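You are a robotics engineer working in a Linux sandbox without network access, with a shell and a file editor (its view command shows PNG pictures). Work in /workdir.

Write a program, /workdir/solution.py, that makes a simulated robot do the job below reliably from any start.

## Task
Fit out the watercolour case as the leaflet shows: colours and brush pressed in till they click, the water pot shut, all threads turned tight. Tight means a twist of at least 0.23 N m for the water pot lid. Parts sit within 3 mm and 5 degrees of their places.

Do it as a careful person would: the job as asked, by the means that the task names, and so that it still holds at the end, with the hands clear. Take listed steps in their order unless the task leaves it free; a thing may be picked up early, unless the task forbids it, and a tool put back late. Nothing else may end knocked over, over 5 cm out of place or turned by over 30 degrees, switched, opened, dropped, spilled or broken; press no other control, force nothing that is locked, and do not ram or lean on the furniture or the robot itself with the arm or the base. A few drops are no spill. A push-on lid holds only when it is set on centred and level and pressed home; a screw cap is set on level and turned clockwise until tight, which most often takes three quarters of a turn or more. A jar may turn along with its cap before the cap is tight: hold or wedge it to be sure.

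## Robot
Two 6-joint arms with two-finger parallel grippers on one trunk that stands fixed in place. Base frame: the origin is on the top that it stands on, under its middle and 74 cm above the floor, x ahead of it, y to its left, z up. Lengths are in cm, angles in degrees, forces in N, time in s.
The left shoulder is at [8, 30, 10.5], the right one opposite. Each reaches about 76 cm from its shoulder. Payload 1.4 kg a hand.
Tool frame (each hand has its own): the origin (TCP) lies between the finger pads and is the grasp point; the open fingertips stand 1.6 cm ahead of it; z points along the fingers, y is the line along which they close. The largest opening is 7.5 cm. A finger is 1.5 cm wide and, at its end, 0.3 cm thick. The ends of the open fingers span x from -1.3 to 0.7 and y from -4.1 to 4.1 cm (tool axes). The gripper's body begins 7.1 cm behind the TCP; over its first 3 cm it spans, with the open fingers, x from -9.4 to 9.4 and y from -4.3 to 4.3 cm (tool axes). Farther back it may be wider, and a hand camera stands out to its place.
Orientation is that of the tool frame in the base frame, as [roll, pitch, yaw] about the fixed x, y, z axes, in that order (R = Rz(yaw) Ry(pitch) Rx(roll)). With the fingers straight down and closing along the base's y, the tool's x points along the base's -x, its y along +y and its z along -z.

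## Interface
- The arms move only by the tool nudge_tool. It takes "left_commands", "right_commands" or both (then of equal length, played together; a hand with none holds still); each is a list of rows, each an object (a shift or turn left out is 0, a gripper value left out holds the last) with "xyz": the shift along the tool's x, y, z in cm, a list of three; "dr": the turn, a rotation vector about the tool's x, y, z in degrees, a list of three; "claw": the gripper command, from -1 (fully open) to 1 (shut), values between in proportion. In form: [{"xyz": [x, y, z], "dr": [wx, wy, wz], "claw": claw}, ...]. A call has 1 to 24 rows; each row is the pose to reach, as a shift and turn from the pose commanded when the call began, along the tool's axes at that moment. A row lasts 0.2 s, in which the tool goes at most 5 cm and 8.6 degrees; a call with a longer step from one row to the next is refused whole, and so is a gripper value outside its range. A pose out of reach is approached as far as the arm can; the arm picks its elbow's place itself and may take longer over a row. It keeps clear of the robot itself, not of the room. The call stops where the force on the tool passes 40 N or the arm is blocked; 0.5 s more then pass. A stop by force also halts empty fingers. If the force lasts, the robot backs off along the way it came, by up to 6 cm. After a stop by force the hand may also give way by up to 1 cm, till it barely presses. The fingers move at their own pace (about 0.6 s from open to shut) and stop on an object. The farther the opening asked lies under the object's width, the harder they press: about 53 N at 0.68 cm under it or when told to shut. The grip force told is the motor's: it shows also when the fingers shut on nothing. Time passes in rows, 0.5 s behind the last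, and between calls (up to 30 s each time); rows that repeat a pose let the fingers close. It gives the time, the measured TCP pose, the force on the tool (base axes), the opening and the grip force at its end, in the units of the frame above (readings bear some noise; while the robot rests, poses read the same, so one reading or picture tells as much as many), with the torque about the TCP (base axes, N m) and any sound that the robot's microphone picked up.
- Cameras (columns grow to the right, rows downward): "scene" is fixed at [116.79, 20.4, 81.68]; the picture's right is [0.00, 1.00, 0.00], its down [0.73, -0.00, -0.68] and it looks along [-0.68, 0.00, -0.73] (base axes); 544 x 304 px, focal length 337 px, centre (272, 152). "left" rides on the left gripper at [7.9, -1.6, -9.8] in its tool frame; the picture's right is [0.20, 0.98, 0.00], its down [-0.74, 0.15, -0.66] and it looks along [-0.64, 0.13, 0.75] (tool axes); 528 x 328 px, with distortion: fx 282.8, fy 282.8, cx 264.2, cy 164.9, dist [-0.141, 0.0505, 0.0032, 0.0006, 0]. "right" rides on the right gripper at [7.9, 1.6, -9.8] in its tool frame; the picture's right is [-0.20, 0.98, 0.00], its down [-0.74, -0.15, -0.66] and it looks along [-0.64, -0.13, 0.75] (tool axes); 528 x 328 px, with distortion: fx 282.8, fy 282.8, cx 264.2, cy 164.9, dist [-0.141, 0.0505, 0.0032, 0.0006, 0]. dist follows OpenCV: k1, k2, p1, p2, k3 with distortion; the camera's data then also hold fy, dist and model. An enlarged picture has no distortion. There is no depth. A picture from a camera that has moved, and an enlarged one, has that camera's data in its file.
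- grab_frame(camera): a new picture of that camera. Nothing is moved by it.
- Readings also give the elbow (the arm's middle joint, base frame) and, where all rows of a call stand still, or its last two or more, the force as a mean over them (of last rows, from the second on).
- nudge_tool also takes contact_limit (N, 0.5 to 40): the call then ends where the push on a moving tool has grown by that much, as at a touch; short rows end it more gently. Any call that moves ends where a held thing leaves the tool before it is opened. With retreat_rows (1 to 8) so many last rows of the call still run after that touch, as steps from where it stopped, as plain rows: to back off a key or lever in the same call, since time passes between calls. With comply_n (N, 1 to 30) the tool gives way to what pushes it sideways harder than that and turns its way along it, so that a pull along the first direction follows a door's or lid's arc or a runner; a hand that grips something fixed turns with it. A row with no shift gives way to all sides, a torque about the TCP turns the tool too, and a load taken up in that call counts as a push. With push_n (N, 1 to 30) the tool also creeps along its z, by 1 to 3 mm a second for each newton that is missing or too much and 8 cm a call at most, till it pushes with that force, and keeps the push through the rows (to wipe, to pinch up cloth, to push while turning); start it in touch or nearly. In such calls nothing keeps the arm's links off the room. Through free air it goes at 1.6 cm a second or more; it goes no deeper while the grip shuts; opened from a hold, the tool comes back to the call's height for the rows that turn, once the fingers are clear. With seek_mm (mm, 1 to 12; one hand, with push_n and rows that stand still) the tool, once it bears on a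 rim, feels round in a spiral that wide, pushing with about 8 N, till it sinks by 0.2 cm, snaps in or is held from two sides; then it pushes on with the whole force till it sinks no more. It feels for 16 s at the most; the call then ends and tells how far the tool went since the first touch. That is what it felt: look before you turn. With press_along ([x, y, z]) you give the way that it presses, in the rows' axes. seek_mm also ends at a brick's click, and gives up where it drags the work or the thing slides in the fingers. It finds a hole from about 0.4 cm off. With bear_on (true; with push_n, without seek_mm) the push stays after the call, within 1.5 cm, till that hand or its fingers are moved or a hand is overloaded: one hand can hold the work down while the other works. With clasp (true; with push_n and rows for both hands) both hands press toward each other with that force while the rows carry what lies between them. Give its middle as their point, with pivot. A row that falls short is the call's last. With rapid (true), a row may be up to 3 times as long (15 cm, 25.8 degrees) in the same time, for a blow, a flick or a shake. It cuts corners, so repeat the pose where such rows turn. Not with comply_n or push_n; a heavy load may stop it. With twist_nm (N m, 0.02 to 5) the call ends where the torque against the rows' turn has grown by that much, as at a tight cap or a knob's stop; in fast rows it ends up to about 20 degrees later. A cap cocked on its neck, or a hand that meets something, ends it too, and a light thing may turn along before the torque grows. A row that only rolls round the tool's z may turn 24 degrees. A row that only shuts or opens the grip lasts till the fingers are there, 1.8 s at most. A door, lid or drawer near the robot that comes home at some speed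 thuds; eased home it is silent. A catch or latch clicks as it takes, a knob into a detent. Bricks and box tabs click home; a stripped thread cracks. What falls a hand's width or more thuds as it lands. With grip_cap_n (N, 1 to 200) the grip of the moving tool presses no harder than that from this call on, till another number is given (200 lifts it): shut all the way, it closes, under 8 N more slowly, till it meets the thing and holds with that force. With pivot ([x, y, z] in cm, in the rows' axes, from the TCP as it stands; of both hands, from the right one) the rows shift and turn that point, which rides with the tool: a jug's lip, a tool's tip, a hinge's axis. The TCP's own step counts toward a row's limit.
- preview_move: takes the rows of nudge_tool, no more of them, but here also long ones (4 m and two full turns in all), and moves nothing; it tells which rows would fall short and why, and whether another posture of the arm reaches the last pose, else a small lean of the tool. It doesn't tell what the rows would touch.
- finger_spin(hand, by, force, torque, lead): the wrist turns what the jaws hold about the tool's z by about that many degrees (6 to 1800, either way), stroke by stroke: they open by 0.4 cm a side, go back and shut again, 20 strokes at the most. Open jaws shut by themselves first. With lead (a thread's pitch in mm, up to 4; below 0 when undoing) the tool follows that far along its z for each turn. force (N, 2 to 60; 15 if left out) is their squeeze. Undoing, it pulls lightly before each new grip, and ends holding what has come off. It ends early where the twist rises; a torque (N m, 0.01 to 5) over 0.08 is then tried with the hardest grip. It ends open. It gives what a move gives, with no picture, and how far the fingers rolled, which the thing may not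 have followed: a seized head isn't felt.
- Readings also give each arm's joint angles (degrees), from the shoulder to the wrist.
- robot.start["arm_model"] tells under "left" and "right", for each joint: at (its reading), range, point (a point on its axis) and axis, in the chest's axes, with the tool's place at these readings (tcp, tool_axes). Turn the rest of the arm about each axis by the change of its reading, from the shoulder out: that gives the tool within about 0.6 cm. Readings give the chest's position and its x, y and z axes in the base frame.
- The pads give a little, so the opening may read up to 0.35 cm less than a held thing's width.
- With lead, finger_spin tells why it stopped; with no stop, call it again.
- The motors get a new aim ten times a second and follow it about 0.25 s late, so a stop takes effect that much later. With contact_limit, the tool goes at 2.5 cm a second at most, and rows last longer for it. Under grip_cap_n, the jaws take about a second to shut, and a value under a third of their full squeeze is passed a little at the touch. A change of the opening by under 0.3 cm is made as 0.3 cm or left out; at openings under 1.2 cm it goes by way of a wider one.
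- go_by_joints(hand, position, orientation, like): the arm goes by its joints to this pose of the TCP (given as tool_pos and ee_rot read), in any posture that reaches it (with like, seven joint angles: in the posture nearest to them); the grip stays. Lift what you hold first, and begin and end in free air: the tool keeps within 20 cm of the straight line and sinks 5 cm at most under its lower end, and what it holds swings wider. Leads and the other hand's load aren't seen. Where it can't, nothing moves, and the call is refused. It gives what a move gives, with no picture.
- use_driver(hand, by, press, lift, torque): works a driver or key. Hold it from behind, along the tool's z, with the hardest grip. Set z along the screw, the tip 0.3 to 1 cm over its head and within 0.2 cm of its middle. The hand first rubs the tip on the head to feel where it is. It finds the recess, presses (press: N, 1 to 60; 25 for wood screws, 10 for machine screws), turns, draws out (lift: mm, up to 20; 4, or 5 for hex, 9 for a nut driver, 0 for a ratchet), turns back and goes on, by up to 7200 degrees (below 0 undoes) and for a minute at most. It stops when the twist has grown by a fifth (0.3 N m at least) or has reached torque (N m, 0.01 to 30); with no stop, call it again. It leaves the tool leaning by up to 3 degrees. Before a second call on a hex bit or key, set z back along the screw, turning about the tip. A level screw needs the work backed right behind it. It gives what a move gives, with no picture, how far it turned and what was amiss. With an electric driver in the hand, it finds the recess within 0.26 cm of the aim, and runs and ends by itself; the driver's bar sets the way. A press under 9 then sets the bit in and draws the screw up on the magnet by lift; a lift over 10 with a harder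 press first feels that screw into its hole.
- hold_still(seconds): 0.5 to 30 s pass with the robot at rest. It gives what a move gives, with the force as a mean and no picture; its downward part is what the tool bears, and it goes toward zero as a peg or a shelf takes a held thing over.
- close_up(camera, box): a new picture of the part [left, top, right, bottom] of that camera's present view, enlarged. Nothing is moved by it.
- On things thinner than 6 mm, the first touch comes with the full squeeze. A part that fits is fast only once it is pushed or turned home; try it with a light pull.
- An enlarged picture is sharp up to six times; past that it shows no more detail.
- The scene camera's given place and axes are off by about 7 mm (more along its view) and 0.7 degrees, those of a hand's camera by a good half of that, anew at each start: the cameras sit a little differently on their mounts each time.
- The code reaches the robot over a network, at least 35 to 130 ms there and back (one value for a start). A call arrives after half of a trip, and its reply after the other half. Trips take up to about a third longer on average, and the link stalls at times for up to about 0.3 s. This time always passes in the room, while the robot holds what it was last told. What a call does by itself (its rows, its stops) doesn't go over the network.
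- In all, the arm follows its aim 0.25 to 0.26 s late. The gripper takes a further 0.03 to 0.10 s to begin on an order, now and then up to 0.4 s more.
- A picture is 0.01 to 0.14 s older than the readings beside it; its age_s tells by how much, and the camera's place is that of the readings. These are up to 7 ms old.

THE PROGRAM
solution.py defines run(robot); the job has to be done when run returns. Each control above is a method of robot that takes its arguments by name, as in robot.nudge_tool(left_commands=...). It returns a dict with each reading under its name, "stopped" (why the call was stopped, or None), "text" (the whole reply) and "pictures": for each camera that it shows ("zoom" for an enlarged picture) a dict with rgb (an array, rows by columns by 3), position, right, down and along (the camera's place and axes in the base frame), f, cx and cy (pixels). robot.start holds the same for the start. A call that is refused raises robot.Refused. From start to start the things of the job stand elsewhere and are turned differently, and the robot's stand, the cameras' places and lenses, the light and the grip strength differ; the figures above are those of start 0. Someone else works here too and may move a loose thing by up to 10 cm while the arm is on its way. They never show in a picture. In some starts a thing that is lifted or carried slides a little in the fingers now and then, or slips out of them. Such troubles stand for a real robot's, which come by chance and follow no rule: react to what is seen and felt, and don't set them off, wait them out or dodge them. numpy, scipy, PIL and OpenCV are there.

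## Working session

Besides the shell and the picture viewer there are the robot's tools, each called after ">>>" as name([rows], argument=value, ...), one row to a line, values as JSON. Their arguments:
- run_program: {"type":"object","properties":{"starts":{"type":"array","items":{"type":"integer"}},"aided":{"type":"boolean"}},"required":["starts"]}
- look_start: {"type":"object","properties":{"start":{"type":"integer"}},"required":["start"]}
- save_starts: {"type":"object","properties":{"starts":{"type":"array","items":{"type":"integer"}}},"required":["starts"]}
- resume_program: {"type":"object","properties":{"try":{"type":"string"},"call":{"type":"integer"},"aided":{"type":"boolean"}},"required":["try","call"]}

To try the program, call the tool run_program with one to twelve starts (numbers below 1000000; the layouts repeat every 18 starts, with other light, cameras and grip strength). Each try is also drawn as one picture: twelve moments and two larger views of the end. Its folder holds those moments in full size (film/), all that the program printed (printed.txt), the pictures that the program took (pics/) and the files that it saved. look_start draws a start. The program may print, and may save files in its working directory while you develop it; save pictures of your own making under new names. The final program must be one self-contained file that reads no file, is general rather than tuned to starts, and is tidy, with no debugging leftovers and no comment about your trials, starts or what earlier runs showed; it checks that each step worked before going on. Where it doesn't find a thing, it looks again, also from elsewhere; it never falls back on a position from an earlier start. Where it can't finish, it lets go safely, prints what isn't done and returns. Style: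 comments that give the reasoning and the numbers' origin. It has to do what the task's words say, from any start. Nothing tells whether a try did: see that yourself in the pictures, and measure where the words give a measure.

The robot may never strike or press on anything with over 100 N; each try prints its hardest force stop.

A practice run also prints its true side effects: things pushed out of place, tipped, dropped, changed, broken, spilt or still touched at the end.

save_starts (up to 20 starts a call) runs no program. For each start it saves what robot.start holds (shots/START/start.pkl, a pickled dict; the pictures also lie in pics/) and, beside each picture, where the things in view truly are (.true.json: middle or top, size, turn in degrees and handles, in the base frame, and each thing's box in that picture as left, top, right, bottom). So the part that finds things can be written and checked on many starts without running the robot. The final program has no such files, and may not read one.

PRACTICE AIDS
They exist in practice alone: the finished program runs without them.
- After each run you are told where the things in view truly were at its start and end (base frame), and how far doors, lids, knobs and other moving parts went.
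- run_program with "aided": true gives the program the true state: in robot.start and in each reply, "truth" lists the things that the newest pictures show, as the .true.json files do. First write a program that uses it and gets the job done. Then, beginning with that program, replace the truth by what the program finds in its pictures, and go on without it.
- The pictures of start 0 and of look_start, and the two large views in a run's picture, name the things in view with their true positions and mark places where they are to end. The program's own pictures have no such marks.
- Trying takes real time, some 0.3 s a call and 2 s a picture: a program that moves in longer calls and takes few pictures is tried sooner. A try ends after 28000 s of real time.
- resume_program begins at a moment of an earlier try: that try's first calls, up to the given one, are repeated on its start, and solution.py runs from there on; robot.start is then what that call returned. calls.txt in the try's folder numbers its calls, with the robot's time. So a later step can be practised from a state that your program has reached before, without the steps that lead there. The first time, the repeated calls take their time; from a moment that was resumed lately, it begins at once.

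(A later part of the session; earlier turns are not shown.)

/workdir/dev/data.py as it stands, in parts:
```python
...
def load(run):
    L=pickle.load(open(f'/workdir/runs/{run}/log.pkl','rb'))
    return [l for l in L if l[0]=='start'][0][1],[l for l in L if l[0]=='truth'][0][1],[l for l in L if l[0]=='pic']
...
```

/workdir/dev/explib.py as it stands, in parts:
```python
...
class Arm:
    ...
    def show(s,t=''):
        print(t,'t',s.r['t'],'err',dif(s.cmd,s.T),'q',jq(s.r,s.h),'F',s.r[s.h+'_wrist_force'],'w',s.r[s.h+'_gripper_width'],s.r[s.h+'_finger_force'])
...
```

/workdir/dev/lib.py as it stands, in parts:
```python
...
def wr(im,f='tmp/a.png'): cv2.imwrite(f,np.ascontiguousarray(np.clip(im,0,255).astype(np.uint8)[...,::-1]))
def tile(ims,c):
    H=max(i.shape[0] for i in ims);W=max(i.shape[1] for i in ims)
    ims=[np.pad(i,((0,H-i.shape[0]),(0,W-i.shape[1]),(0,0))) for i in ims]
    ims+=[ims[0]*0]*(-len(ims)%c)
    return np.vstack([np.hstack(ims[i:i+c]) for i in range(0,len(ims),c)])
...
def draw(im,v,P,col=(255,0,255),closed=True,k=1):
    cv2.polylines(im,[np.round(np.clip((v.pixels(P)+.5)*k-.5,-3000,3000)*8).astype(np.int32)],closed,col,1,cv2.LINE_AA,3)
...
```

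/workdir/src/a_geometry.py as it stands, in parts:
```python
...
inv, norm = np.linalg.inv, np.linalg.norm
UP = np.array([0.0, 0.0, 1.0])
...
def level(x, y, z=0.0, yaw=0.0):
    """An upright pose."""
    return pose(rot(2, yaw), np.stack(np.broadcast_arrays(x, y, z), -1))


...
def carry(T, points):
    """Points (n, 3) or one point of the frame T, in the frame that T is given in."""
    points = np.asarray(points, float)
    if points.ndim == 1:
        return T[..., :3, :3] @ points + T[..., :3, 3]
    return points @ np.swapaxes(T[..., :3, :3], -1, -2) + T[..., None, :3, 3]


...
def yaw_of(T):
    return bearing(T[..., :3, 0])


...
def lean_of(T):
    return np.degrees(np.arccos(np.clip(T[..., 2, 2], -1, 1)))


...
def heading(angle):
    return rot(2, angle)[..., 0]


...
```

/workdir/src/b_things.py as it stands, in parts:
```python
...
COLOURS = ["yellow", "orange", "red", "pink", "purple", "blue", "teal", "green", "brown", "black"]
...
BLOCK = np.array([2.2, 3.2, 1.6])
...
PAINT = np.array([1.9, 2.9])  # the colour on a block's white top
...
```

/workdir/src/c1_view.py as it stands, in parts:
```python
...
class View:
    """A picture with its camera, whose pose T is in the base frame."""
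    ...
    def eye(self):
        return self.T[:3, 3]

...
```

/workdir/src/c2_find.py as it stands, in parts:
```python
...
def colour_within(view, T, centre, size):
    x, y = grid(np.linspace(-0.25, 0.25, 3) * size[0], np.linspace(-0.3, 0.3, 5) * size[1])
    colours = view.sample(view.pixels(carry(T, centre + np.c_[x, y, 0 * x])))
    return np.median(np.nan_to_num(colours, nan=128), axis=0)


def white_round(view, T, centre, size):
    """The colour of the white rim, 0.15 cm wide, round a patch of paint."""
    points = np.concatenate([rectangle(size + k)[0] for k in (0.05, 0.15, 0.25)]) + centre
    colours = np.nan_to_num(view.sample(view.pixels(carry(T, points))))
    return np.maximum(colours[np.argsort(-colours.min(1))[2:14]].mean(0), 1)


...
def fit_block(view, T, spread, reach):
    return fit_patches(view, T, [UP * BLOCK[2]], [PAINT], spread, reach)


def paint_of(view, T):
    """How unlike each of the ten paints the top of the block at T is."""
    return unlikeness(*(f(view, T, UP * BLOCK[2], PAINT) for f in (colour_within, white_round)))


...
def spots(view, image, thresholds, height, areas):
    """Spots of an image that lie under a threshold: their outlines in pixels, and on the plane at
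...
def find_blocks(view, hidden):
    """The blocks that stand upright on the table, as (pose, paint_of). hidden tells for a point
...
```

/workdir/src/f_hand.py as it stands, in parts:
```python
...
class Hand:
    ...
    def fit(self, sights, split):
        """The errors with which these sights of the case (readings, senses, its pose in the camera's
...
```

>>> run_program(starts=[40,41,42], aided=true)

```text
start 40: the program ran to its end; ended at 1064 s after 890 calls; force stops 0; side effects: none; picture: runs/027_start40/film.png
truly, at the start (base frame, cm): watercolour case middle [41.1, -40.9, 1.5], turned -48.0 degrees; water pot middle [62.4, -45.9, 2.2], turned -58.0 degrees; watercolour block middle [25.2, -27.8, 0.8], turned -57.0 degrees; watercolour block middle [19.5, -13.4, 0.8], turned -46.0 degrees; watercolour block middle [22.0, -17.1, 0.8], turned -20.0 degrees; watercolour block middle [46.0, -62.8, 0.8], turned -50.0 degrees; watercolour block middle [35.2, -18.6, 0.8], turned -35.0 degrees; watercolour block middle [63.8, -66.5, 0.8], turned -70.0 degrees; watercolour block middle [14.9, -35.7, 0.8], turned -18.0 degrees; watercolour block middle [31.0, -25.0, 0.8], turned -40.0 degrees; watercolour block middle [42.2, -60.3, 0.8], turned -46.0 degrees; watercolour block middle [15.8, -24.7, 0.8], turned -99.0 degrees; water pot lid middle [65.6, -55.9, 0.7], turned 170.0 degrees; travel brush middle [44.6, -27.9, 1.8], turned -40.0 degrees; etching press drive gear middle [44.0, 29.8, 7.0], turned to 0.0 degrees (shut 0.0, open 360.0); etching press roller middle [59.1, 45.0, 16.3], turned to 0.0 degrees (shut 0.0, open 360.0)
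truly, at the end (base frame, cm): watercolour case middle [44.3, -45.0, 1.5], turned -49.0 degrees; water pot middle [33.4, -25.2, 2.2], turned -99.0 degrees; watercolour block middle [40.4, -33.9, 1.9], turned -48.0 degrees; watercolour block middle [42.9, -36.9, 1.9], turned 131.0 degrees; watercolour block middle [45.5, -39.8, 1.9], turned -48.0 degrees; watercolour block middle [48.1, -42.7, 1.9], turned -48.0 degrees; watercolour block middle [50.7, -45.6, 1.9], turned -48.0 degrees; watercolour block middle [62.1, -64.6, 1.1], turned -47.0 degrees; watercolour block middle [39.0, -40.3, 1.9], turned -49.0 degrees; watercolour block middle [41.6, -43.2, 1.9], turned -48.0 degrees; watercolour block middle [44.2, -46.2, 1.9], turned -49.0 degrees; watercolour block middle [46.8, -49.1, 1.9], turned 132.0 degrees; water pot lid middle [33.4, -25.2, 4.3], turned -117.0 degrees; travel brush middle [40.0, -48.6, 2.7], turned -48.0 degrees; brush rest middle [44.1, -27.5, 0.9], turned -40.0 degrees; etching press drive gear middle [44.0, 29.8, 7.0], turned to 0.0 degrees (shut 0.0, open 360.0)
truly, parts that move: etching press drive gear turns from 0 (shut) to 360 (open) degrees: 0 at the start, 0 to 0 on the way, 0 at the end; etching press roller turns from 0 (shut) to 360 (open) degrees: 0 at the start, 0 to 0 on the way, 0 at the end; etching press bearings slides from 0 (shut) to 4 (open) mm: 0 at the start, 0 to 0 on the way, 0 at the end
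== 0 0 survey
== 38 45 click_in purple
  . 38 45 pick ('purple', 'r 32 tilt 15 w 3.2')
== 74 87 click_in pink
  . 74 87 pick ('pink', 'r 52 tilt 20 w 3.2')
== 111 124 click_in red
  . 111 124 pick ('red', 'r 21 tilt 10 w 3.2')
== 149 164 click_in orange
  . 149 164 pick ('orange', 'r 22 tilt 5 w 3.2')
== 190 213 click_in yellow
  . 190 213 pick ('yellow', 'r 19 tilt 5 w 3.2')
== 221 246 click_in black
  . 221 246 pick ('black', 'r 11 tilt 15 w 2.2')
== 248 277 click_in brown
  . 248 277 pick ('brown', 'r 48 tilt 15 w 3.2')
== 277 308 click_in green
  . 277 308 pick ('green', 'r 26 tilt 5 w 3.2')
== 315 346 click_in teal
  . 315 346 pick ('teal', 'r 11 tilt 5 w 2.2')
click_in: the fingers don't get round the teal
  . 332 362 pick ('teal', 'r 11 tilt 20 w 2.2')
  . 367 398 press_on_top 
click_in: the teal doesn't click
  . 381 412 pick ('teal', 'r 35 tilt 5 w 3.2')
== 407 440 click_in blue
  . 407 440 drag blue
  . 419 458 pick ('blue', 'r 53 tilt 25 w 3.2')
  . 422 462 drag blue
  . 433 479 pick ('blue', 'r 53 tilt 25 w 3.2')
  . 437 483 drag blue
  . 447 500 pick ('blue', 'r 53 tilt 25 w 3.2')
  . 450 503 search blue
  . 465 510 drag blue
  . 468 512 search blue
click_in: the blue is nowhere to be seen
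  . 532 587 search blue
click_in: the blue is nowhere to be seen
  . 600 670 search blue
click_in: the blue is nowhere to be seen
  . 664 746 search blue
click_in: the blue is nowhere to be seen
== 732 829 click_in brush
  . 732 829 pick ('brush', 'r 38 tilt 5 w 1.2')
== 760 858 ready_other_hand
  . 777 888 look_at_case 
== 779 891 screw_lid
  . 779 891 pick ('pot', 'r 59 tilt 35 w 4.0')
  . 792 907 set_down pot
  . 799 916 drag lid
  . 809 933 pick ('lid', 'r 55 tilt 25 w 4.2')
  . 812 937 search lid
  . 814 941 pick ('lid', 'r 62 tilt 40 w 4.2')
  . 828 958 set_down lid
  . 836 968 pick ('lid', 'r 28 tilt 0 w 4.2')
== 877 1046 tighten
tighten: no room for both hands at the pot
tighten: no room for both hands at the pot
tighten: no room for both hands at the pot
tighten: no room for both hands at the pot
== 881 1051 clear_off
  . 881 1051 set_down shut pot
Not in place: blue, shut pot
calls 890 cpu 43

start 41: the program ran to its end; ended at 802 s after 1047 calls; force stops 0; side effects: pancase lid is still touched; picture: runs/027_start41/film.png
truly, at the start (base frame, cm): watercolour case middle [48.5, 29.7, 1.5], turned 40.0 degrees; water pot middle [58.8, 47.7, 2.2], turned 28.0 degrees; watercolour block middle [51.0, 12.9, 0.8], turned 36.0 degrees; watercolour block middle [18.1, 7.3, 0.8], turned 45.0 degrees; watercolour block middle [20.7, 11.7, 0.8], turned 61.0 degrees; watercolour block middle [71.9, 38.3, 0.8], turned 57.0 degrees; watercolour block middle [25.3, 15.3, 0.8], turned 31.0 degrees; watercolour block middle [74.6, 44.7, 0.8], turned 67.0 degrees; watercolour block middle [46.8, 7.1, 0.8], turned 46.0 degrees; watercolour block middle [37.6, 11.0, 0.8], turned 32.0 degrees; watercolour block middle [62.9, 21.7, 0.8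], turned 51.0 degrees; watercolour block middle [40.8, 3.4, 0.8], turned 66.0 degrees; water pot lid middle [65.6, 40.7, 0.7], turned -142.0 degrees; travel brush middle [40.4, 38.6, 1.8], turned 37.0 degrees; brush rest middle [39.8, 38.2, 0.9], turned 37.0 degrees; watercolour leaflet middle [30.6, 54.8, 13.3], turned 35.0 degrees
truly, at the end (base frame, cm): watercolour case middle [48.4, 29.7, 1.5], turned 40.0 degrees; water pot middle [31.6, 16.3, 2.2], turned -91.0 degrees; watercolour block middle [37.2, 26.2, 1.9], turned 39.0 degrees; watercolour block middle [40.2, 28.6, 1.9], turned -140.0 degrees; watercolour block middle [43.2, 31.1, 1.9], turned -140.0 degrees; watercolour block middle [68.3, 31.9, 0.8], turned 72.0 degrees; watercolour block middle [49.2, 36.1, 1.9], turned 40.0 degrees; watercolour block middle [68.4, 45.2, 0.8], turned 67.0 degrees; watercolour block middle [43.5, 24.6, 1.9], turned 40.0 degrees; watercolour block middle [46.5, 27.1, 1.9], turned 39.0 degrees; watercolour block middle [49.5, 29.6, 1.9], turned 39.0 degrees; watercolour block middle [52.5, 32.1, 1.9], turned 39.0 degrees; water pot lid middle [59.2, 42.3, 4.6], turned -147.0 degrees; travel brush middle [40.4, 38.6, 1.8], turned 37.0 degrees; brush rest middle [39.8, 38.2, 0.9], turned 37.0 degrees; watercolour leaflet middle [30.6, 54.8, 13.3], turned 35.0 degrees
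2')
== 790 553 click_in blue
  . 790 553 drag blue
  . 800 568 drag blue
  . 804 571 search blue
  . 821 572 drag blue
  . 826 577 search blue
  . 843 579 drag blue
  . 848 584 search blue
  . 865 586 drag blue
  . 870 590 search blue
  . 887 592 drag blue
  STOP 889 596.5 stopped in row 5 (left hand): the arm was blocked; the commanded pose is now the measured one
click_in: the arm was stopped: stopped in row 5 (left hand): the arm was blocked; the commanded pose is now the measured one
  . 890 598 drag blue
  . 894 600 drag blue
  . 898 602 search blue
  STOP 899 603.9 stopped in row 5 (left hand): the arm was blocked; the commanded pose is now the measured one
click_in: the arm was stopped: stopped in row 5 (left hand): the arm was blocked; the commanded pose is now the measured one
  . 900 605 search blue
  . 903 607 drag blue
  . 912 618 drag blue
  . 916 626 drag blue
  . 921 635 search blue
  STOP 922 637.2 stopped in row 5 (left hand): the arm was blocked; the commanded pose is now the measured one
click_in: the arm was stopped: stopped in row 5 (left hand): the arm was blocked; the commanded pose is now the measured one
  . 923 638 search blue
  . 926 640 drag blue
  . 940 660 drag blue
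  . 943 666 drag blue
  . 953 677 drag blue
  . 956 679 search blue
  . 958 680 drag blue
  . 966 690 drag blue
click_in: the blue is out of reach
== 969 693 click_in brush
  . 969 693 drag brush
click_in: the brush is out of reach
  . 970 694 drag brush
click_in: the brush is out of reach
  . 971 695 drag brush
click_in: the brush is out of reach
  . 972 696 drag brush
click_in: the brush is out of reach
== 973 698 ready_other_hand
  . 992 731 look_at_case 
== 994 733 screw_lid
  . 994 733 pick ('pot', 'r 58 tilt 35 w 4.0')
  . 1006 748 set_down pot
  . 1014 759 drag lid
  . 1024 777 pick ('lid', 'r 58 tilt 30 w 4.2')
  . 1027 781 pick ('lid', 'r 59 tilt 35 w 4.2')
  . 1037 791 set_down lid
screw_lid: no place to set the lid down
  . 1040 794 set_down lid
screw_lid: no place to set the lid down
  . 1041 796 set_down lid
screw_lid: no place to set the lid down
  . 1042 797 set_down lid
screw_lid: no place to set the lid down
== 1043 798 clear_off
  . 1043 798 set_down lid
clear_off: no place to set the lid down
  . 1044 799 set_down lid
clear_off: no place to set the lid down
  . 1045 800 set_down lid
clear_off: no place to set the lid down
  . 1046 801 set_down lid
clear_off: no place to set the lid down
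Not in place: pink, blue, brush, shut pot
calls 1047 cpu 57

start 42: the program ran to its end; ended at 510 s after 430 calls; force stops 0; side effects: none; picture: runs/027_start42/film.png
truly, at the start (base frame, cm): watercolour case middle [21.7, -20.0, 1.5], turned -98.0 degrees; water pot middle [29.8, -39.8, 2.2], turned -81.0 degrees; watercolour block middle [15.0, 3.2, 0.8], turned -118.0 degrees; watercolour block middle [15.7, -2.2, 0.8], turned -82.0 degrees; watercolour block middle [18.9, -45.2, 0.8], turned -56.0 degrees; watercolour block middle [35.4, 2.3, 0.8], turned -117.0 degrees; watercolour block middle [9.3, -51.7, 0.8], turned -84.0 degrees; watercolour block middle [17.1, 10.1, 0.8], turned -63.0 degrees; watercolour block middle [22.7, 1.4, 0.8], turned -105.0 degrees; watercolour block middle [20.1, -38.9, 0.8], turned -125.0 degrees; watercolour block middle [9.1, 2.3, 0.8], turned -69.0 degrees; water pot lid middle [32.4, -47.0, 0.7], turned 118.0 degrees; travel brush middle [34.0, -25.8, 1.8], turned -90.0 degrees; watercolour leaflet middle [51.5, -22.2, 13.3], turned -87.0 degrees; brush rest middle [34.0, -25.2, 0.9], turned -90.0 degrees; etching press drive gear middle [72.2, 30.0, 7.0], turned to 0.0 degrees (shut 0.0, open 360.0)
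truly, at the end (base frame, cm): watercolour case middle [21.7, -20.1, 1.5], turned -98.0 degrees; water pot middle [31.3, -42.7, 2.2], turned 150.0 degrees; watercolour block middle [27.5, -9.9, 1.9], turned -98.0 degrees; watercolour block middle [27.0, -13.7, 1.9], turned 82.0 degrees; watercolour block middle [26.5, -17.6, 1.9], turned -97.0 degrees; watercolour block middle [25.9, -21.5, 1.9], turned 82.0 degrees; watercolour block middle [25.4, -25.3, 1.9], turned 82.0 degrees; watercolour block middle [22.4, -9.2, 1.9], turned 82.0 degrees; watercolour block middle [21.8, -13.0, 1.9], turned -98.0 degrees; watercolour block middle [21.3, -16.9, 1.9], turned -97.0 degrees; watercolour block middle [20.8, -20.8, 1.9], turned 82.0 degrees; watercolour block middle [20.2, -24.6, 1.9], turned -98.0 degrees; water pot lid middle [31.3, -42.7, 4.3], turned -7.0 degrees; travel brush middle [34.0, -25.8, 1.8], turned -90.0 degrees; brush rest middle [34.0, -25.2, 0.9], turned -90.0 degrees; watercolour leaflet middle [51.5, -22.2, 13.3], turned -87.0 degrees
truly, parts that move: etching press drive gear turns from 0 (shut) to 360 (open) degrees: 0 at the start, 0 to 0 on the way, 0 at the end
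== 0 0 survey
  . 29 30 search orange
  . 47 44 search blue
== 71 64 click_in purple
  . 71 64 pick ('purple', 'r 44 tilt 10 w 2.2')
== 100 101 click_in pink
  . 100 101 pick ('pink', 'r 20 tilt 0 w 3.2')
== 124 128 click_in red
  . 124 128 pick ('red', 'r 30 tilt 0 w 3.2')
  . 127 131 pick ('red', 'r 32 tilt 5 w 3.2')
  . 130 132 pick ('red', 'r 33 tilt 5 w 3.2')
== 154 155 click_in orange
  . 154 155 pick ('orange', 'r 51 tilt 20 w 2.2')
  . 157 158 pick ('orange', 'r 51 tilt 15 w 3.2')
== 183 189 click_in yellow
  . 183 189 pick ('yellow', 'r 34 tilt 0 w 3.2')
== 206 213 click_in black
  . 206 213 drag black
  . 214 223 pick ('black', 'r 34 tilt 5 w 3.2')
== 236 246 click_in brown
  . 236 246 pick ('brown', 'r 16 tilt 0 w 3.2')
== 262 281 click_in green
  . 262 281 pick ('green', 'r 36 tilt 0 w 3.2')
== 285 304 click_in teal
  . 285 304 pick ('teal', 'r 42 tilt 5 w 3.2')
== 317 335 click_in blue
  . 317 335 pick ('blue', 'r 22 tilt 0 w 3.2')
== 341 367 click_in brush
  . 341 367 pick ('brush', 'r 28 tilt 10 w 1.2')
  . 344 369 drag brush
click_in: the brush is out of reach
  . 347 372 drag brush
click_in: the brush is out of reach
  . 348 373 drag brush
click_in: the brush is out of reach
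  . 349 375 drag brush
click_in: the brush is out of reach
== 350 376 ready_other_hand
  . 367 407 look_at_case 
== 369 410 screw_lid
  . 369 410 pick ('lid', 'r 31 tilt 0 w 4.2')
== 417 494 tighten
tighten: no room for both hands at the pot
tighten: no room for both hands at the pot
tighten: no room for both hands at the pot
tighten: no room for both hands at the pot
== 421 499 clear_off
  . 421 499 set_down shut pot
Not in place: brush, shut pot
calls 430 cpu 24
```

View /workdir/runs/027_start41/film.png

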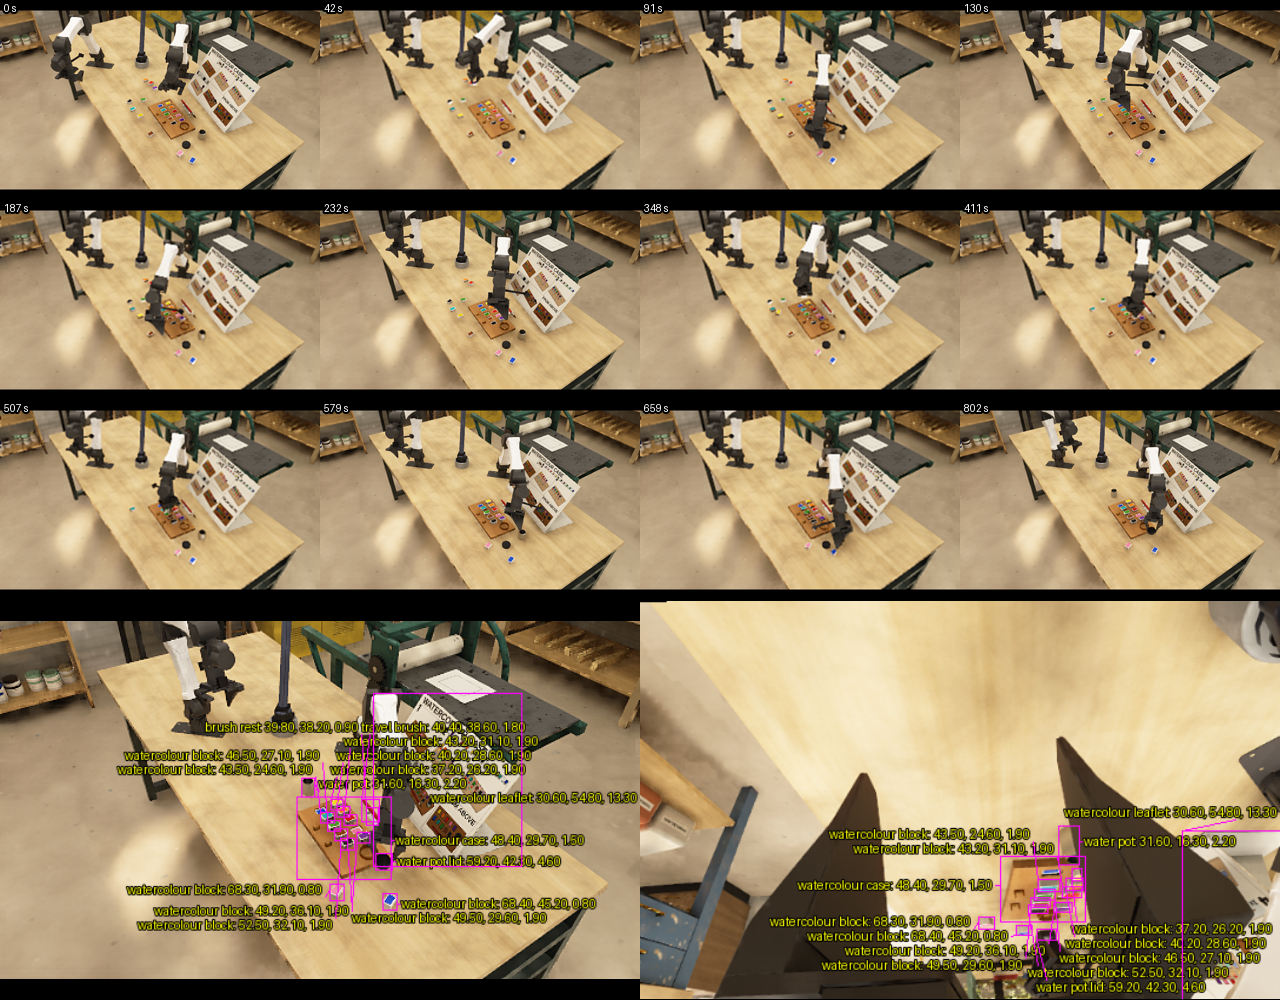

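```bash
cd /workdir && head -c 5200 runs/027_start41/printed.txt; cat tmp/show.py; ls runs/027_start41 | head -40; du -sh runs; df -h . | tail -1
```

```text
== 0 0 survey
== 32 28 click_in purple
  . 32 28 pick ('purple', 'r 26 tilt 15 w 3.2')
== 68 73 click_in pink
  . 68 73 pick ('pink', 'r 57 tilt 30 w 2.2')
  . 71 76 search pink
  . 73 80 drag pink
  . 78 87 search pink
  . 80 89 drag pink
  . 83 92 search pink
  . 100 93 drag pink
  . 103 97 search pink
  . 120 99 drag pink
  . 125 104 search pink
  . 127 106 drag pink
  . 131 109 search pink
  . 133 111 drag pink
  . 145 126 drag pink
  . 148 128 search pink
  . 165 130 drag pink
  . 175 145 pick ('pink', 'r 61 tilt 40 w 2.2')
  . 177 147 search pink
click_in: the pink can't be taken
  . 195 151 drag pink
  . 200 155 search pink
  . 202 157 drag pink
  . 206 159 search pink
  . 223 161 drag pink
  . 227 165 search pink
  . 244 167 drag pink
  . 247 171 search pink
  . 249 173 drag pink
  . 253 175 drag pink
  . 262 187 pick ('pink', 'r 61 tilt 45 w 2.2')
  . 264 189 search pink
  . 281 190 drag pink
  . 284 194 search pink
  . 301 196 drag pink
  . 305 200 search pink
  . 322 202 drag pink
  . 326 206 search pink
click_in: the pink can't be taken
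  . 344 211 drag pink
  . 348 213 search pink
  . 350 216 drag pink
  . 353 217 search pink
  . 370 219 drag pink
  . 374 224 search pink
  . 391 226 drag pink
  . 395 230 search pink
  . 412 232 drag pink
  . 417 237 search pink
  . 434 238 drag pink
  . 438 243 search pink
  . 455 245 drag pink
  . 459 249 search pink
  . 461 251 drag pink
  . 473 266 pick ('pink', 'r 62 tilt 45 w 2.2')
  . 475 267 search pink
  . 492 269 drag pink
  . 496 274 search pink
click_in: the pink can't be taken
  . 499 276 drag pink
  . 503 279 search pink
  . 520 281 drag pink
  STOP 521 284.9 stopped in row 5 (left hand): the arm was blocked; the commanded pose is now the measured one
click_in: the arm was stopped: stopped in row 5 (left hand): the arm was blocked; the commanded pose is now the measured one
== 522 286 click_in red
  . 522 286 pick ('red', 'r 25 tilt 5 w 3.2')
  . 526 291 search red
  . 528 293 pick ('red', 'r 25 tilt 5 w 3.2')
== 563 330 click_in orange
  . 563 330 pick ('orange', 'r 27 tilt 5 w 3.2')
== 597 369 click_in yellow
  . 597 369 search yellow
  . 612 369 pick ('yellow', 'r 49 tilt 15 w 2.2')
== 642 400 click_in black
  . 642 400 pick ('black', 'r 46 tilt 20 w 2.2')
== 680 436 click_in brown
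  . 680 436 pick ('brown', 'r 60 tilt 40 w 2.2')
  . 692 454 set_down brown
  . 699 462 pick ('brown', 'r 31 tilt 15 w 3.2')
== 729 493 click_in green
  . 729 493 pick ('green', 'r 39 tilt 10 w 3.2')
== 762 525 click_in teal
  . 762 525 pick ('teal', 'r 49 tilt 15 w 2.2')
== 790 553 click_in blue
  . 790 553 drag blue
  . 800 568 drag blue
  . 804 571 search blue
  . 821 572 drag blue
  . 826 577 search blue
  . 843 579 drag blue
  . 848 584 search blue
  . 865 586 drag blue
  . 870 590 search blue
  . 887 592 drag blue
  STOP 889 596.5 stopped in row 5 (left hand): the arm was blocked; the commanded pose is now the measured one
click_in: the arm was stopped: stopped in row 5 (left hand): the arm was blocked; the commanded pose is now the measured one
  . 890 598 drag blue
  . 894 600 drag blue
  . 898 602 search blue
  STOP 899 603.9 stopped in row 5 (left hand): the arm was blocked; the commanded pose is now the measured one
click_in: the arm was stopped: stopped in row 5 (left hand): the arm was blocked; the commanded pose is now the measured one
  . 900 605 search blue
  . 903 607 drag blue
  . 912 618 drag blue
  . 916 626 drag blue
  . 921 635 search blue
  STOP 922 637.2 stopped in row 5 (left hand): the arm was blocked; the commanded pose is now the measured one
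click_in: the arm was stopped: stopped in row 5 (left hand): the arm was blocked; the commanded pose is now the measured one
  . 923 638 search blue
  . 926 640 drag blue
  . 940 660 drag blue
  . 943 666 drag blue
  . 953 677 drag blue
  . 956 679 search blue
  . 958 680 drag blue
  . 966 690 drag blue
click_in: the blue is out of reach
== 969 693 click_in brush
  . 969 693 drag brush
click_in: the brush is out of reach
  . 970 694 drag brush
click_in: the brush is out of reach
  . 971 695 drag brush
click_in: the brush is out of reach
  . 972 696 drag brush
click_in: the brush is out of reach
== 973 698 ready_other_hand
  . 992 731 look_at_case 
== 994 733 screw_lid
  . 994 733 pick ('pot', 'r 58 tilt 35 w 4.0')
  . 1006 748 set_down pot
  . 1014 759 drag lid
  . 1024 777 pick ('lid', 'r 58 tilt 30 w 4.2')
  . 1027 781 pick ('lid', 'r 59 tilt 35 w 4.2')
  . 1037 791 set_down lid
screw_lid: no place to set the lid down
  . 1040 794 set_down lid
screw_lid: no place to set the lid down
  . 1041 796 set_down lid
screw_lid: no place to set the lid down
  . 1042 797 set_down lid
screw_lid: no place to set the lid down
== 1043 798 clear_off
  . 1043 798 set_down lid
clear_off: no place to set the lid down
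  . 1044 799 set_down lid
clear_off: no place to set the lid down
  . 1045 800 set_down lid
clear_off: no place to set the lid down
  . 1046 801 set_down lid
clear_off: no place to set the lid down
Not in place: pink, blue, brush, shut pot
calls 1047 cpu 57
from dev.lib import *
# usage: show.py run tag [first last] [crop]
L=[l for l in pickle.load(open(glob.glob(f'runs/{sys.argv[1]}*/log.pkl')[0],'rb')) if l[0]=='pic' and sys.argv[2] in l[4]]
a,b=(int(x) for x in sys.argv[3:5]) if len(sys.argv)>3 else (0,12)
print(len(L));wr(tile([l[1]['rgb'] for l in L[a:b]],3))
calls.txt
film
film.png
log.pkl
moves.pkl
pics
printed.txt
solution.py
state.pkl
state_0000.pkl
state_0032.pkl
state_0068.pkl
state_0522.pkl
state_0563.pkl
state_0597.pkl
state_0642.pkl
state_0680.pkl
state_0729.pkl
state_0762.pkl
state_0790.pkl
state_0969.pkl
state_0973.pkl
state_0994.pkl
state_1043.pkl
886M	runs
/dev/vda        252G  2.5G   79G   4% /
```

```bash
cd /workdir && cat > tmp/show.py <<'E'
from dev.lib import *
# usage: show.py run tag [first last]   (run like 027_start41)
L=[l for l in pickle.load(open(glob.glob(f'runs/{sys.argv[1]}*/log.pkl')[0],'rb')) if l[0]=='pic' and sys.argv[2] in l[4]]
a,b=(int(x) for x in sys.argv[3:5]) if len(sys.argv)>3 else (0,12)
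ims=[]
for k,l in enumerate(L[a:b]):
    im=l[1]['rgb'].copy(); cv2.putText(im,'%d t%.0f'%(a+k,l[9]),(4,16),0,0.6,(255,0,0),2); ims.append(im)
print(len(L));wr(tile(ims,3))
E
cat dev/lib.py; ./py tmp/show.py 027_start41 pink 0 12
```

```text
import glob,pickle,json,time,sys
exec(''.join(open(f).read() for f in sorted(glob.glob('/workdir/src/*.py'))))
np.set_printoptions(precision=2,suppress=True,linewidth=170)
def wr(im,f='tmp/a.png'): cv2.imwrite(f,np.ascontiguousarray(np.clip(im,0,255).astype(np.uint8)[...,::-1]))
def tile(ims,c):
    H=max(i.shape[0] for i in ims);W=max(i.shape[1] for i in ims)
    ims=[np.pad(i,((0,H-i.shape[0]),(0,W-i.shape[1]),(0,0))) for i in ims]
    ims+=[ims[0]*0]*(-len(ims)%c)
    return np.vstack([np.hstack(ims[i:i+c]) for i in range(0,len(ims),c)])
def things(s):
    d={}
    for c in ('scene','left','right'):
        for t in json.load(open(f'/workdir/shots/{s%18}/pics/000_{c}.true.json'))['things']:
            if 'size' in t: d.setdefault((t['name'],tuple(t['centre'])),t)
    return list(d.values())
def draw(im,v,P,col=(255,0,255),closed=True,k=1):
    cv2.polylines(im,[np.round(np.clip((v.pixels(P)+.5)*k-.5,-3000,3000)*8).astype(np.int32)],closed,col,1,cv2.LINE_AA,3)
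exec(open('/workdir/dev/layouts.py').read())
def vload(f):
    d=json.load(open(f[:-4]+'.json'));d['rgb']=cv2.imread(f)[...,::-1];return View(d)
57
```

View /workdir/tmp/a.png

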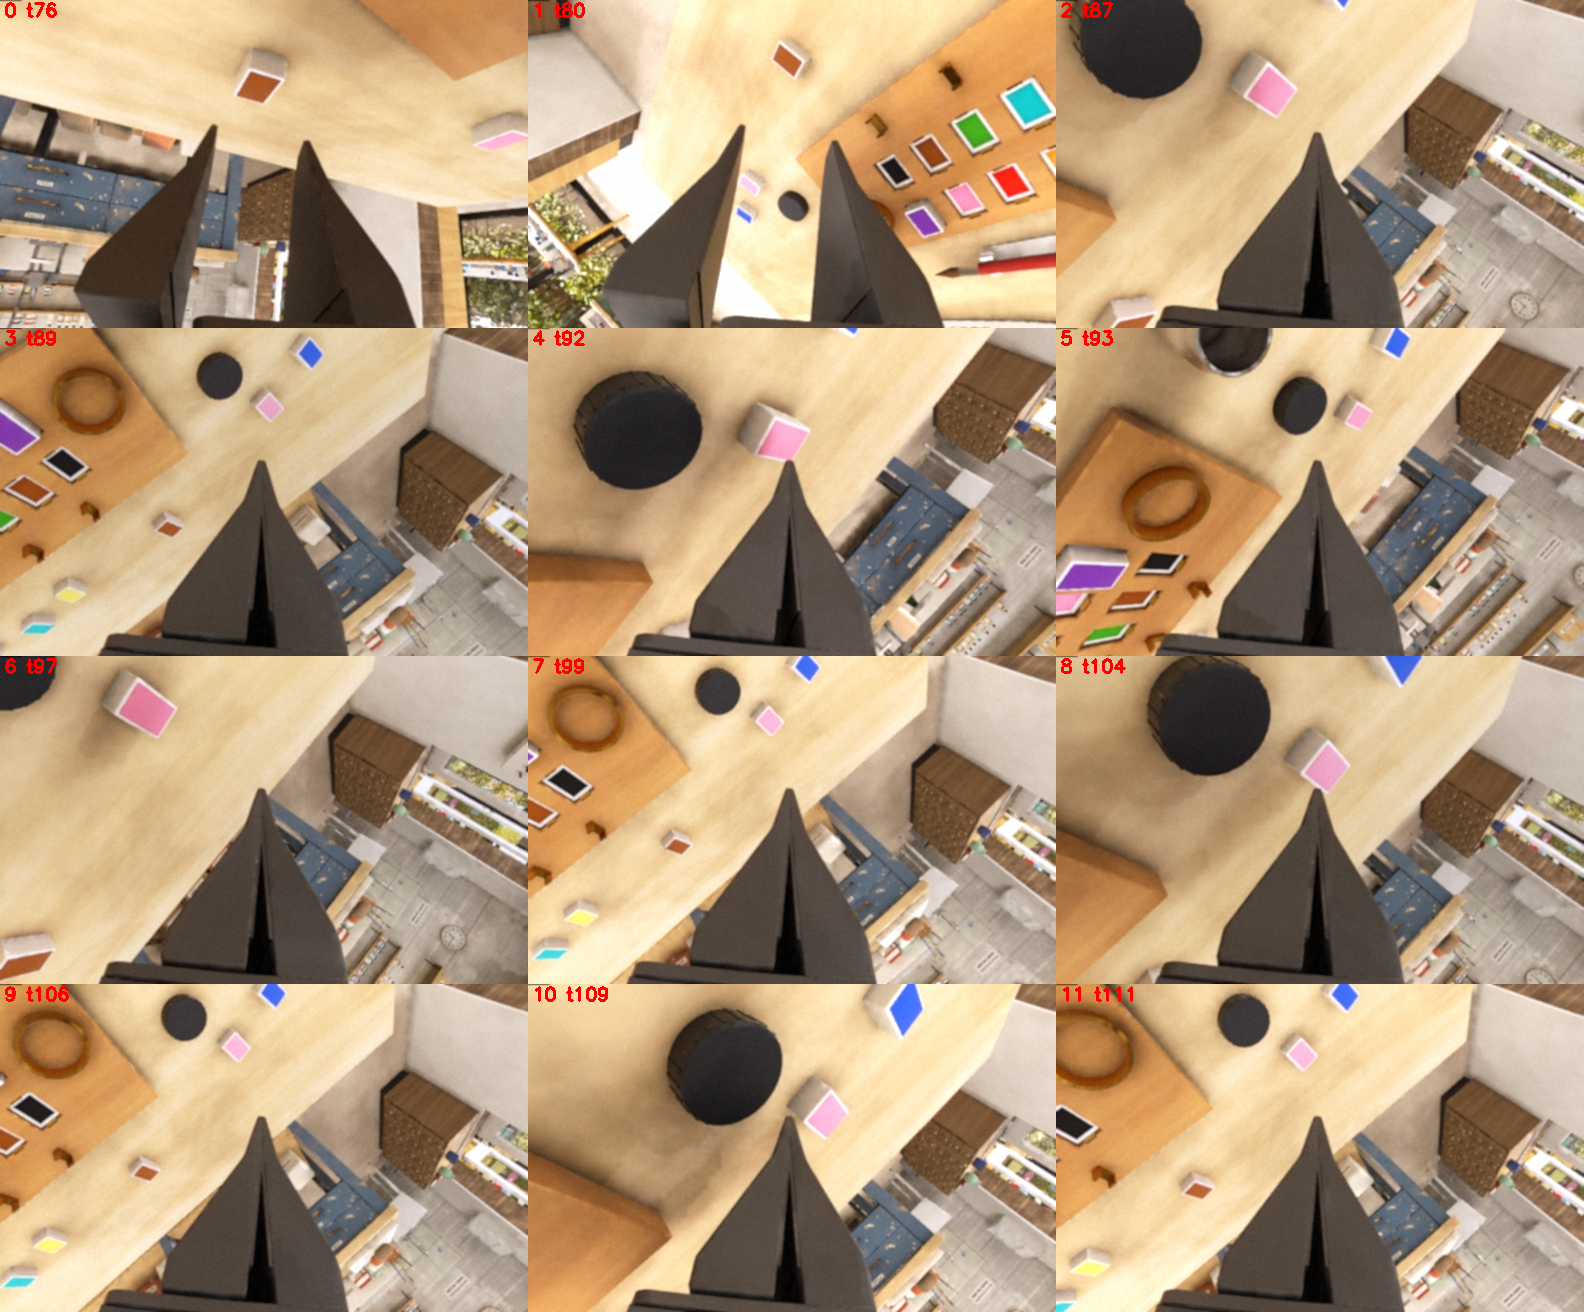

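```bash
cd /workdir && cat > tmp/d1.py <<'E'
from dev.lib import *
L=[l for l in pickle.load(open('runs/027_start41/log.pkl','rb')) if l[0]=='pic']
print(L[0][10][:2])
for k,l in enumerate(L[:22]):
    v=View(l[1]); 
    f=find_blocks(v,lambda p:False)
    print(k,l[4],'%.0f'%l[9],[(COLOURS[p.argmin()],round(p.min(),1),T[:2,3].round(1)) for T,p in f if T[0,3]>58])
    if l[4]=='pink' and 'pink' in l[5]:
        T=l[5]['pink']; fit=fit_block(v,T,(1,1,.1,.3,.3,6),10); print('    ',T[:2,3],yaw_of(T),fit.share,fit.T[:3,3],paint_of(v,fit.T)[[3,8]], colour_within(v,fit.T,UP*1.6,PAINT),white_round(v,fit.T,UP*1.6,PAINT))
E
./py tmp/d1.py
```

```text
[{'name': 'watercolour case', 'centre': [48.5, 29.7, 1.5], 'size': [27.0, 15.0, 3.0], 'yaw': 40.0, 'tilt': 0, 'foot_top_z': [0.0, 3.0]}, {'name': 'water pot', 'centre': [58.8, 47.7, 2.2], 'size': [4.0, 4.0, 4.4], 'yaw': 28.0, 'tilt': 0, 'foot_top_z': [0.0, 4.4]}]
0 survey 7 []
1 survey 10 []
2 survey 12 []
3 survey 15 []
4 survey 23 [('brown', np.float64(0.9), array([65.6, 22.1]))]
5 survey 25 [('brown', np.float64(0.5), array([65.3, 21.7])), ('pink', np.float64(2.4), array([62.7, 23.7]))]
6 survey 28 [('brown', np.float64(0.1), array([65., 22.]))]
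7 purple 36 []
8 purple 44 []
9 purple 51 []
10 purple 55 []
11 purple 59 []
12 pink 76 [('brown', np.float64(0.1), array([65.4, 22. ]))]
     [62.75 23.69] 62.94506225869513 0.0 [62.75 23.69  0.  ] [1.66 7.74] [182.97 151.99 121.6 ] [227.76 208.57 198.31]
13 pink 80 [('brown', np.float64(0.3), array([65.1, 22. ])), ('blue', np.float64(2.0), array([76.7, 45. ])), ('pink', np.float64(1.2), array([74. , 38.6]))]
14 pink 87 []
     [73.99 38.64] 58.94477334112598 0.0 [73.99 38.64  0.  ] [ 1.68 13.08] [245.14 165.9  189.23] [251.94 181.21 210.53]
15 pink 89 [('brown', np.float64(0.4), array([65.5, 22.4])), ('blue', np.float64(0.3), array([77. , 45.3])), ('pink', np.float64(0.6), array([74.3, 39. ]))]
16 pink 92 []
     [74.32 38.97] 58.698017726617365 0.3333333333333333 [74.33 38.99  0.03] [0.07 7.4 ] [251.84 164.5  193.87] [254.88 242.87 250.98]
17 pink 93 []
18 pink 97 []
     [73.97 38.45] 57.22584007412471 0.0 [73.97 38.45  0.  ] [ 2.22 14.32] [228.79 201.35 154.35] [232.11 208.73 165.88]
19 pink 99 []
20 pink 104 []
     [73.97 38.46] 57.06309816132446 0.0 [73.97 38.46  0.  ] [2.46 8.65] [168.31 140.35 108.79] [213.29 182.67 180.53]
21 pink 106 [('brown', np.float64(0.3), array([64.7, 22.8])), ('pink', np.float64(0.8), array([73.3, 39.1]))]
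```

```bash
cd /workdir && cat > tmp/d2.py <<'E'
from dev.lib import *
L=[l for l in pickle.load(open('runs/027_start41/log.pkl','rb')) if l[0]=='pic']
st=pickle.load(open('runs/027_start41/state_0032.pkl','rb')); print(st['HANDS']['left']['errors']); print({k:(T[:2,3].round(1),round(yaw_of(T))) for k,T in st['things'].items()})
ims=[]
for k in (14,16,17,18,19,20):
    l=L[k]; v=View(l[1]); im=l[1]['rgb'].copy(); print('pic',k,v.eye)
    draw(im,v,carry(l[5].get('pink',L[14][5]['pink']),np.array([[-1,-1,1],[1,-1,1],[1,1,1],[-1,1,1]])*[.95,1.45,1.6]))
    draw(im,v,carry(l[5]['lid'],2.1*heading(np.arange(0,360,10))+1.4*UP))
    draw(im,v,carry(l[5]['case'],np.array([[-1,-1,1],[1,-1,1],[1,1,1],[-1,1,1]])*[13.5,7.5,1.6]))
    for channel in (2,1,0):
        for c,flat in spots(v, v.rgb[..., channel], (50, 75, 100, 130, 165, 185, 205, 228), BLOCK[2], (2, 12)):
            centre, sides, angle = cv2.minAreaRect(flat)
            if norm(np.array(centre)-[74,38.6])<3:
                T = level(*centre, 0, angle + 90 * (sides[0] > sides[1]))
                fit = fit_block(v, T, (1, 1, 0.02 * v.eye[2], 1, 1, 15), 3)
                print('  ',channel,np.array(centre),np.sort(sides),round(cv2.contourArea(flat)/np.prod(sides),2),round(fit.share,2),fit.T[:3,3],lean_of(fit.T))
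    ims.append(im)
wr(tile(ims,3))
E
./py tmp/d2.py
```

```text
[ 0.   -0.29 -0.55 -4.71  0.64  6.44  0.4   0.04  0.22  0.19 -0.14 -0.07  0.02 -0.13 -0.12 -0.17  0.23 -0.26  0.79  0.33  0.08  0.08 -0.05 -0.36 -0.05]
{'case': (array([50.7, 30. ]), 40), 'leaflet': (array([37.9, 47.5]), 36), 'pot': (array([60.8, 47.9]), 0), 'purple': (array([27.3, 15.4]), 32), 'orange': (array([20. ,  7.4]), 45), 'rest': (array([42.8, 39.2]), 37), 'red': (array([22.6, 11.8]), 60), 'blue': (array([76.7, 44.8]), 67), 'pink': (array([62.8, 23.7]), 63), 'brush': (array([42.8, 39.8]), 37), 'yellow': (array([53.4, 12.8]), 32), 'teal': (array([49.2,  7.2]), 47), 'lid': (array([68.2, 41. ]), 0), 'black': (array([43. ,  3.4]), 65), 'green': (array([39.7, 11. ]), 32), 'brown': (array([65.2, 21.9]), 52)}
pic 14 [64.62 44.97 12.53]
   1 [74.61 38.89] [1.83 2.38] 0.63 0.67 [74.8  38.82  0.05] 0.19042122462530686
   1 [72.46 39.03] [3.59 5.16] 0.49 0.0 [72.46 39.03  0.  ] 0.0
   1 [74.82 38.75] [1.92 2.94] 0.91 0.67 [74.81 38.81  0.04] 0.17591794571529673
   0 [72.54 39.64] [2.26 3.99] 0.51 0.0 [72.54 39.64  0.  ] 0.0
pic 16 [66.48 47.44 10.52]
   2 [72.09 39.81] [1.66 3.6 ] 0.46 0.0 [72.09 39.81  0.  ] 0.0
   1 [72.42 40.23] [1.66 2.41] 0.62 0.0 [72.42 40.23  0.  ] 0.0
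   0 [72.5 40.1] [1.95 2.65] 0.64 0.0 [72.5 40.1  0. ] 0.0
pic 17 [56.04 52.05 16.44]
   2 [75.72 39.48] [2.96 4.07] 0.6 0.0 [75.63 39.29  0.01] 0.03347649896129994
   1 [75.72 39.38] [2.93 3.91] 0.61 0.21 [75.89 39.17  0.05] 0.06540769274923969
   1 [75.63 39.21] [3.75 4.98] 0.63 0.0 [75.63 39.21  0.  ] 0.0
   0 [74.9  39.41] [1.34 2.25] 0.76 0.33 [75.3  39.51  0.03] 0.07895904193591925
   0 [75.2  39.25] [2.34 2.63] 0.73 0.33 [75.34 39.47 -0.  ] 0.025792699009113497
   0 [75.77 39.36] [3.22 4.09] 0.64 0.17 [75.5  38.84  0.01] 0.01291673974385609
pic 18 [64.77 44.35 11.81]
pic 19 [55.89 48.57 25.68]
   2 [71.66 39.75] [4.32 5.89] 0.43 0.0 [71.66 39.75  0.  ] 0.0
   1 [72.8  39.27] [1.66 2.58] 0.93 0.62 [72.98 39.16 -0.16] 0.11767509990363957
   1 [71.58 39.94] [3.48 4.85] 0.44 0.0 [71.58 39.94  0.  ] 0.0
   0 [71.69 40.15] [3.04 3.73] 0.43 0.0 [71.69 40.15  0.  ] 0.0
pic 20 [64.03 44.88 11.33]
   0 [74.22 39.53] [1.74 2.38] 0.72 0.0 [74.22 39.53  0.  ] 0.0
```

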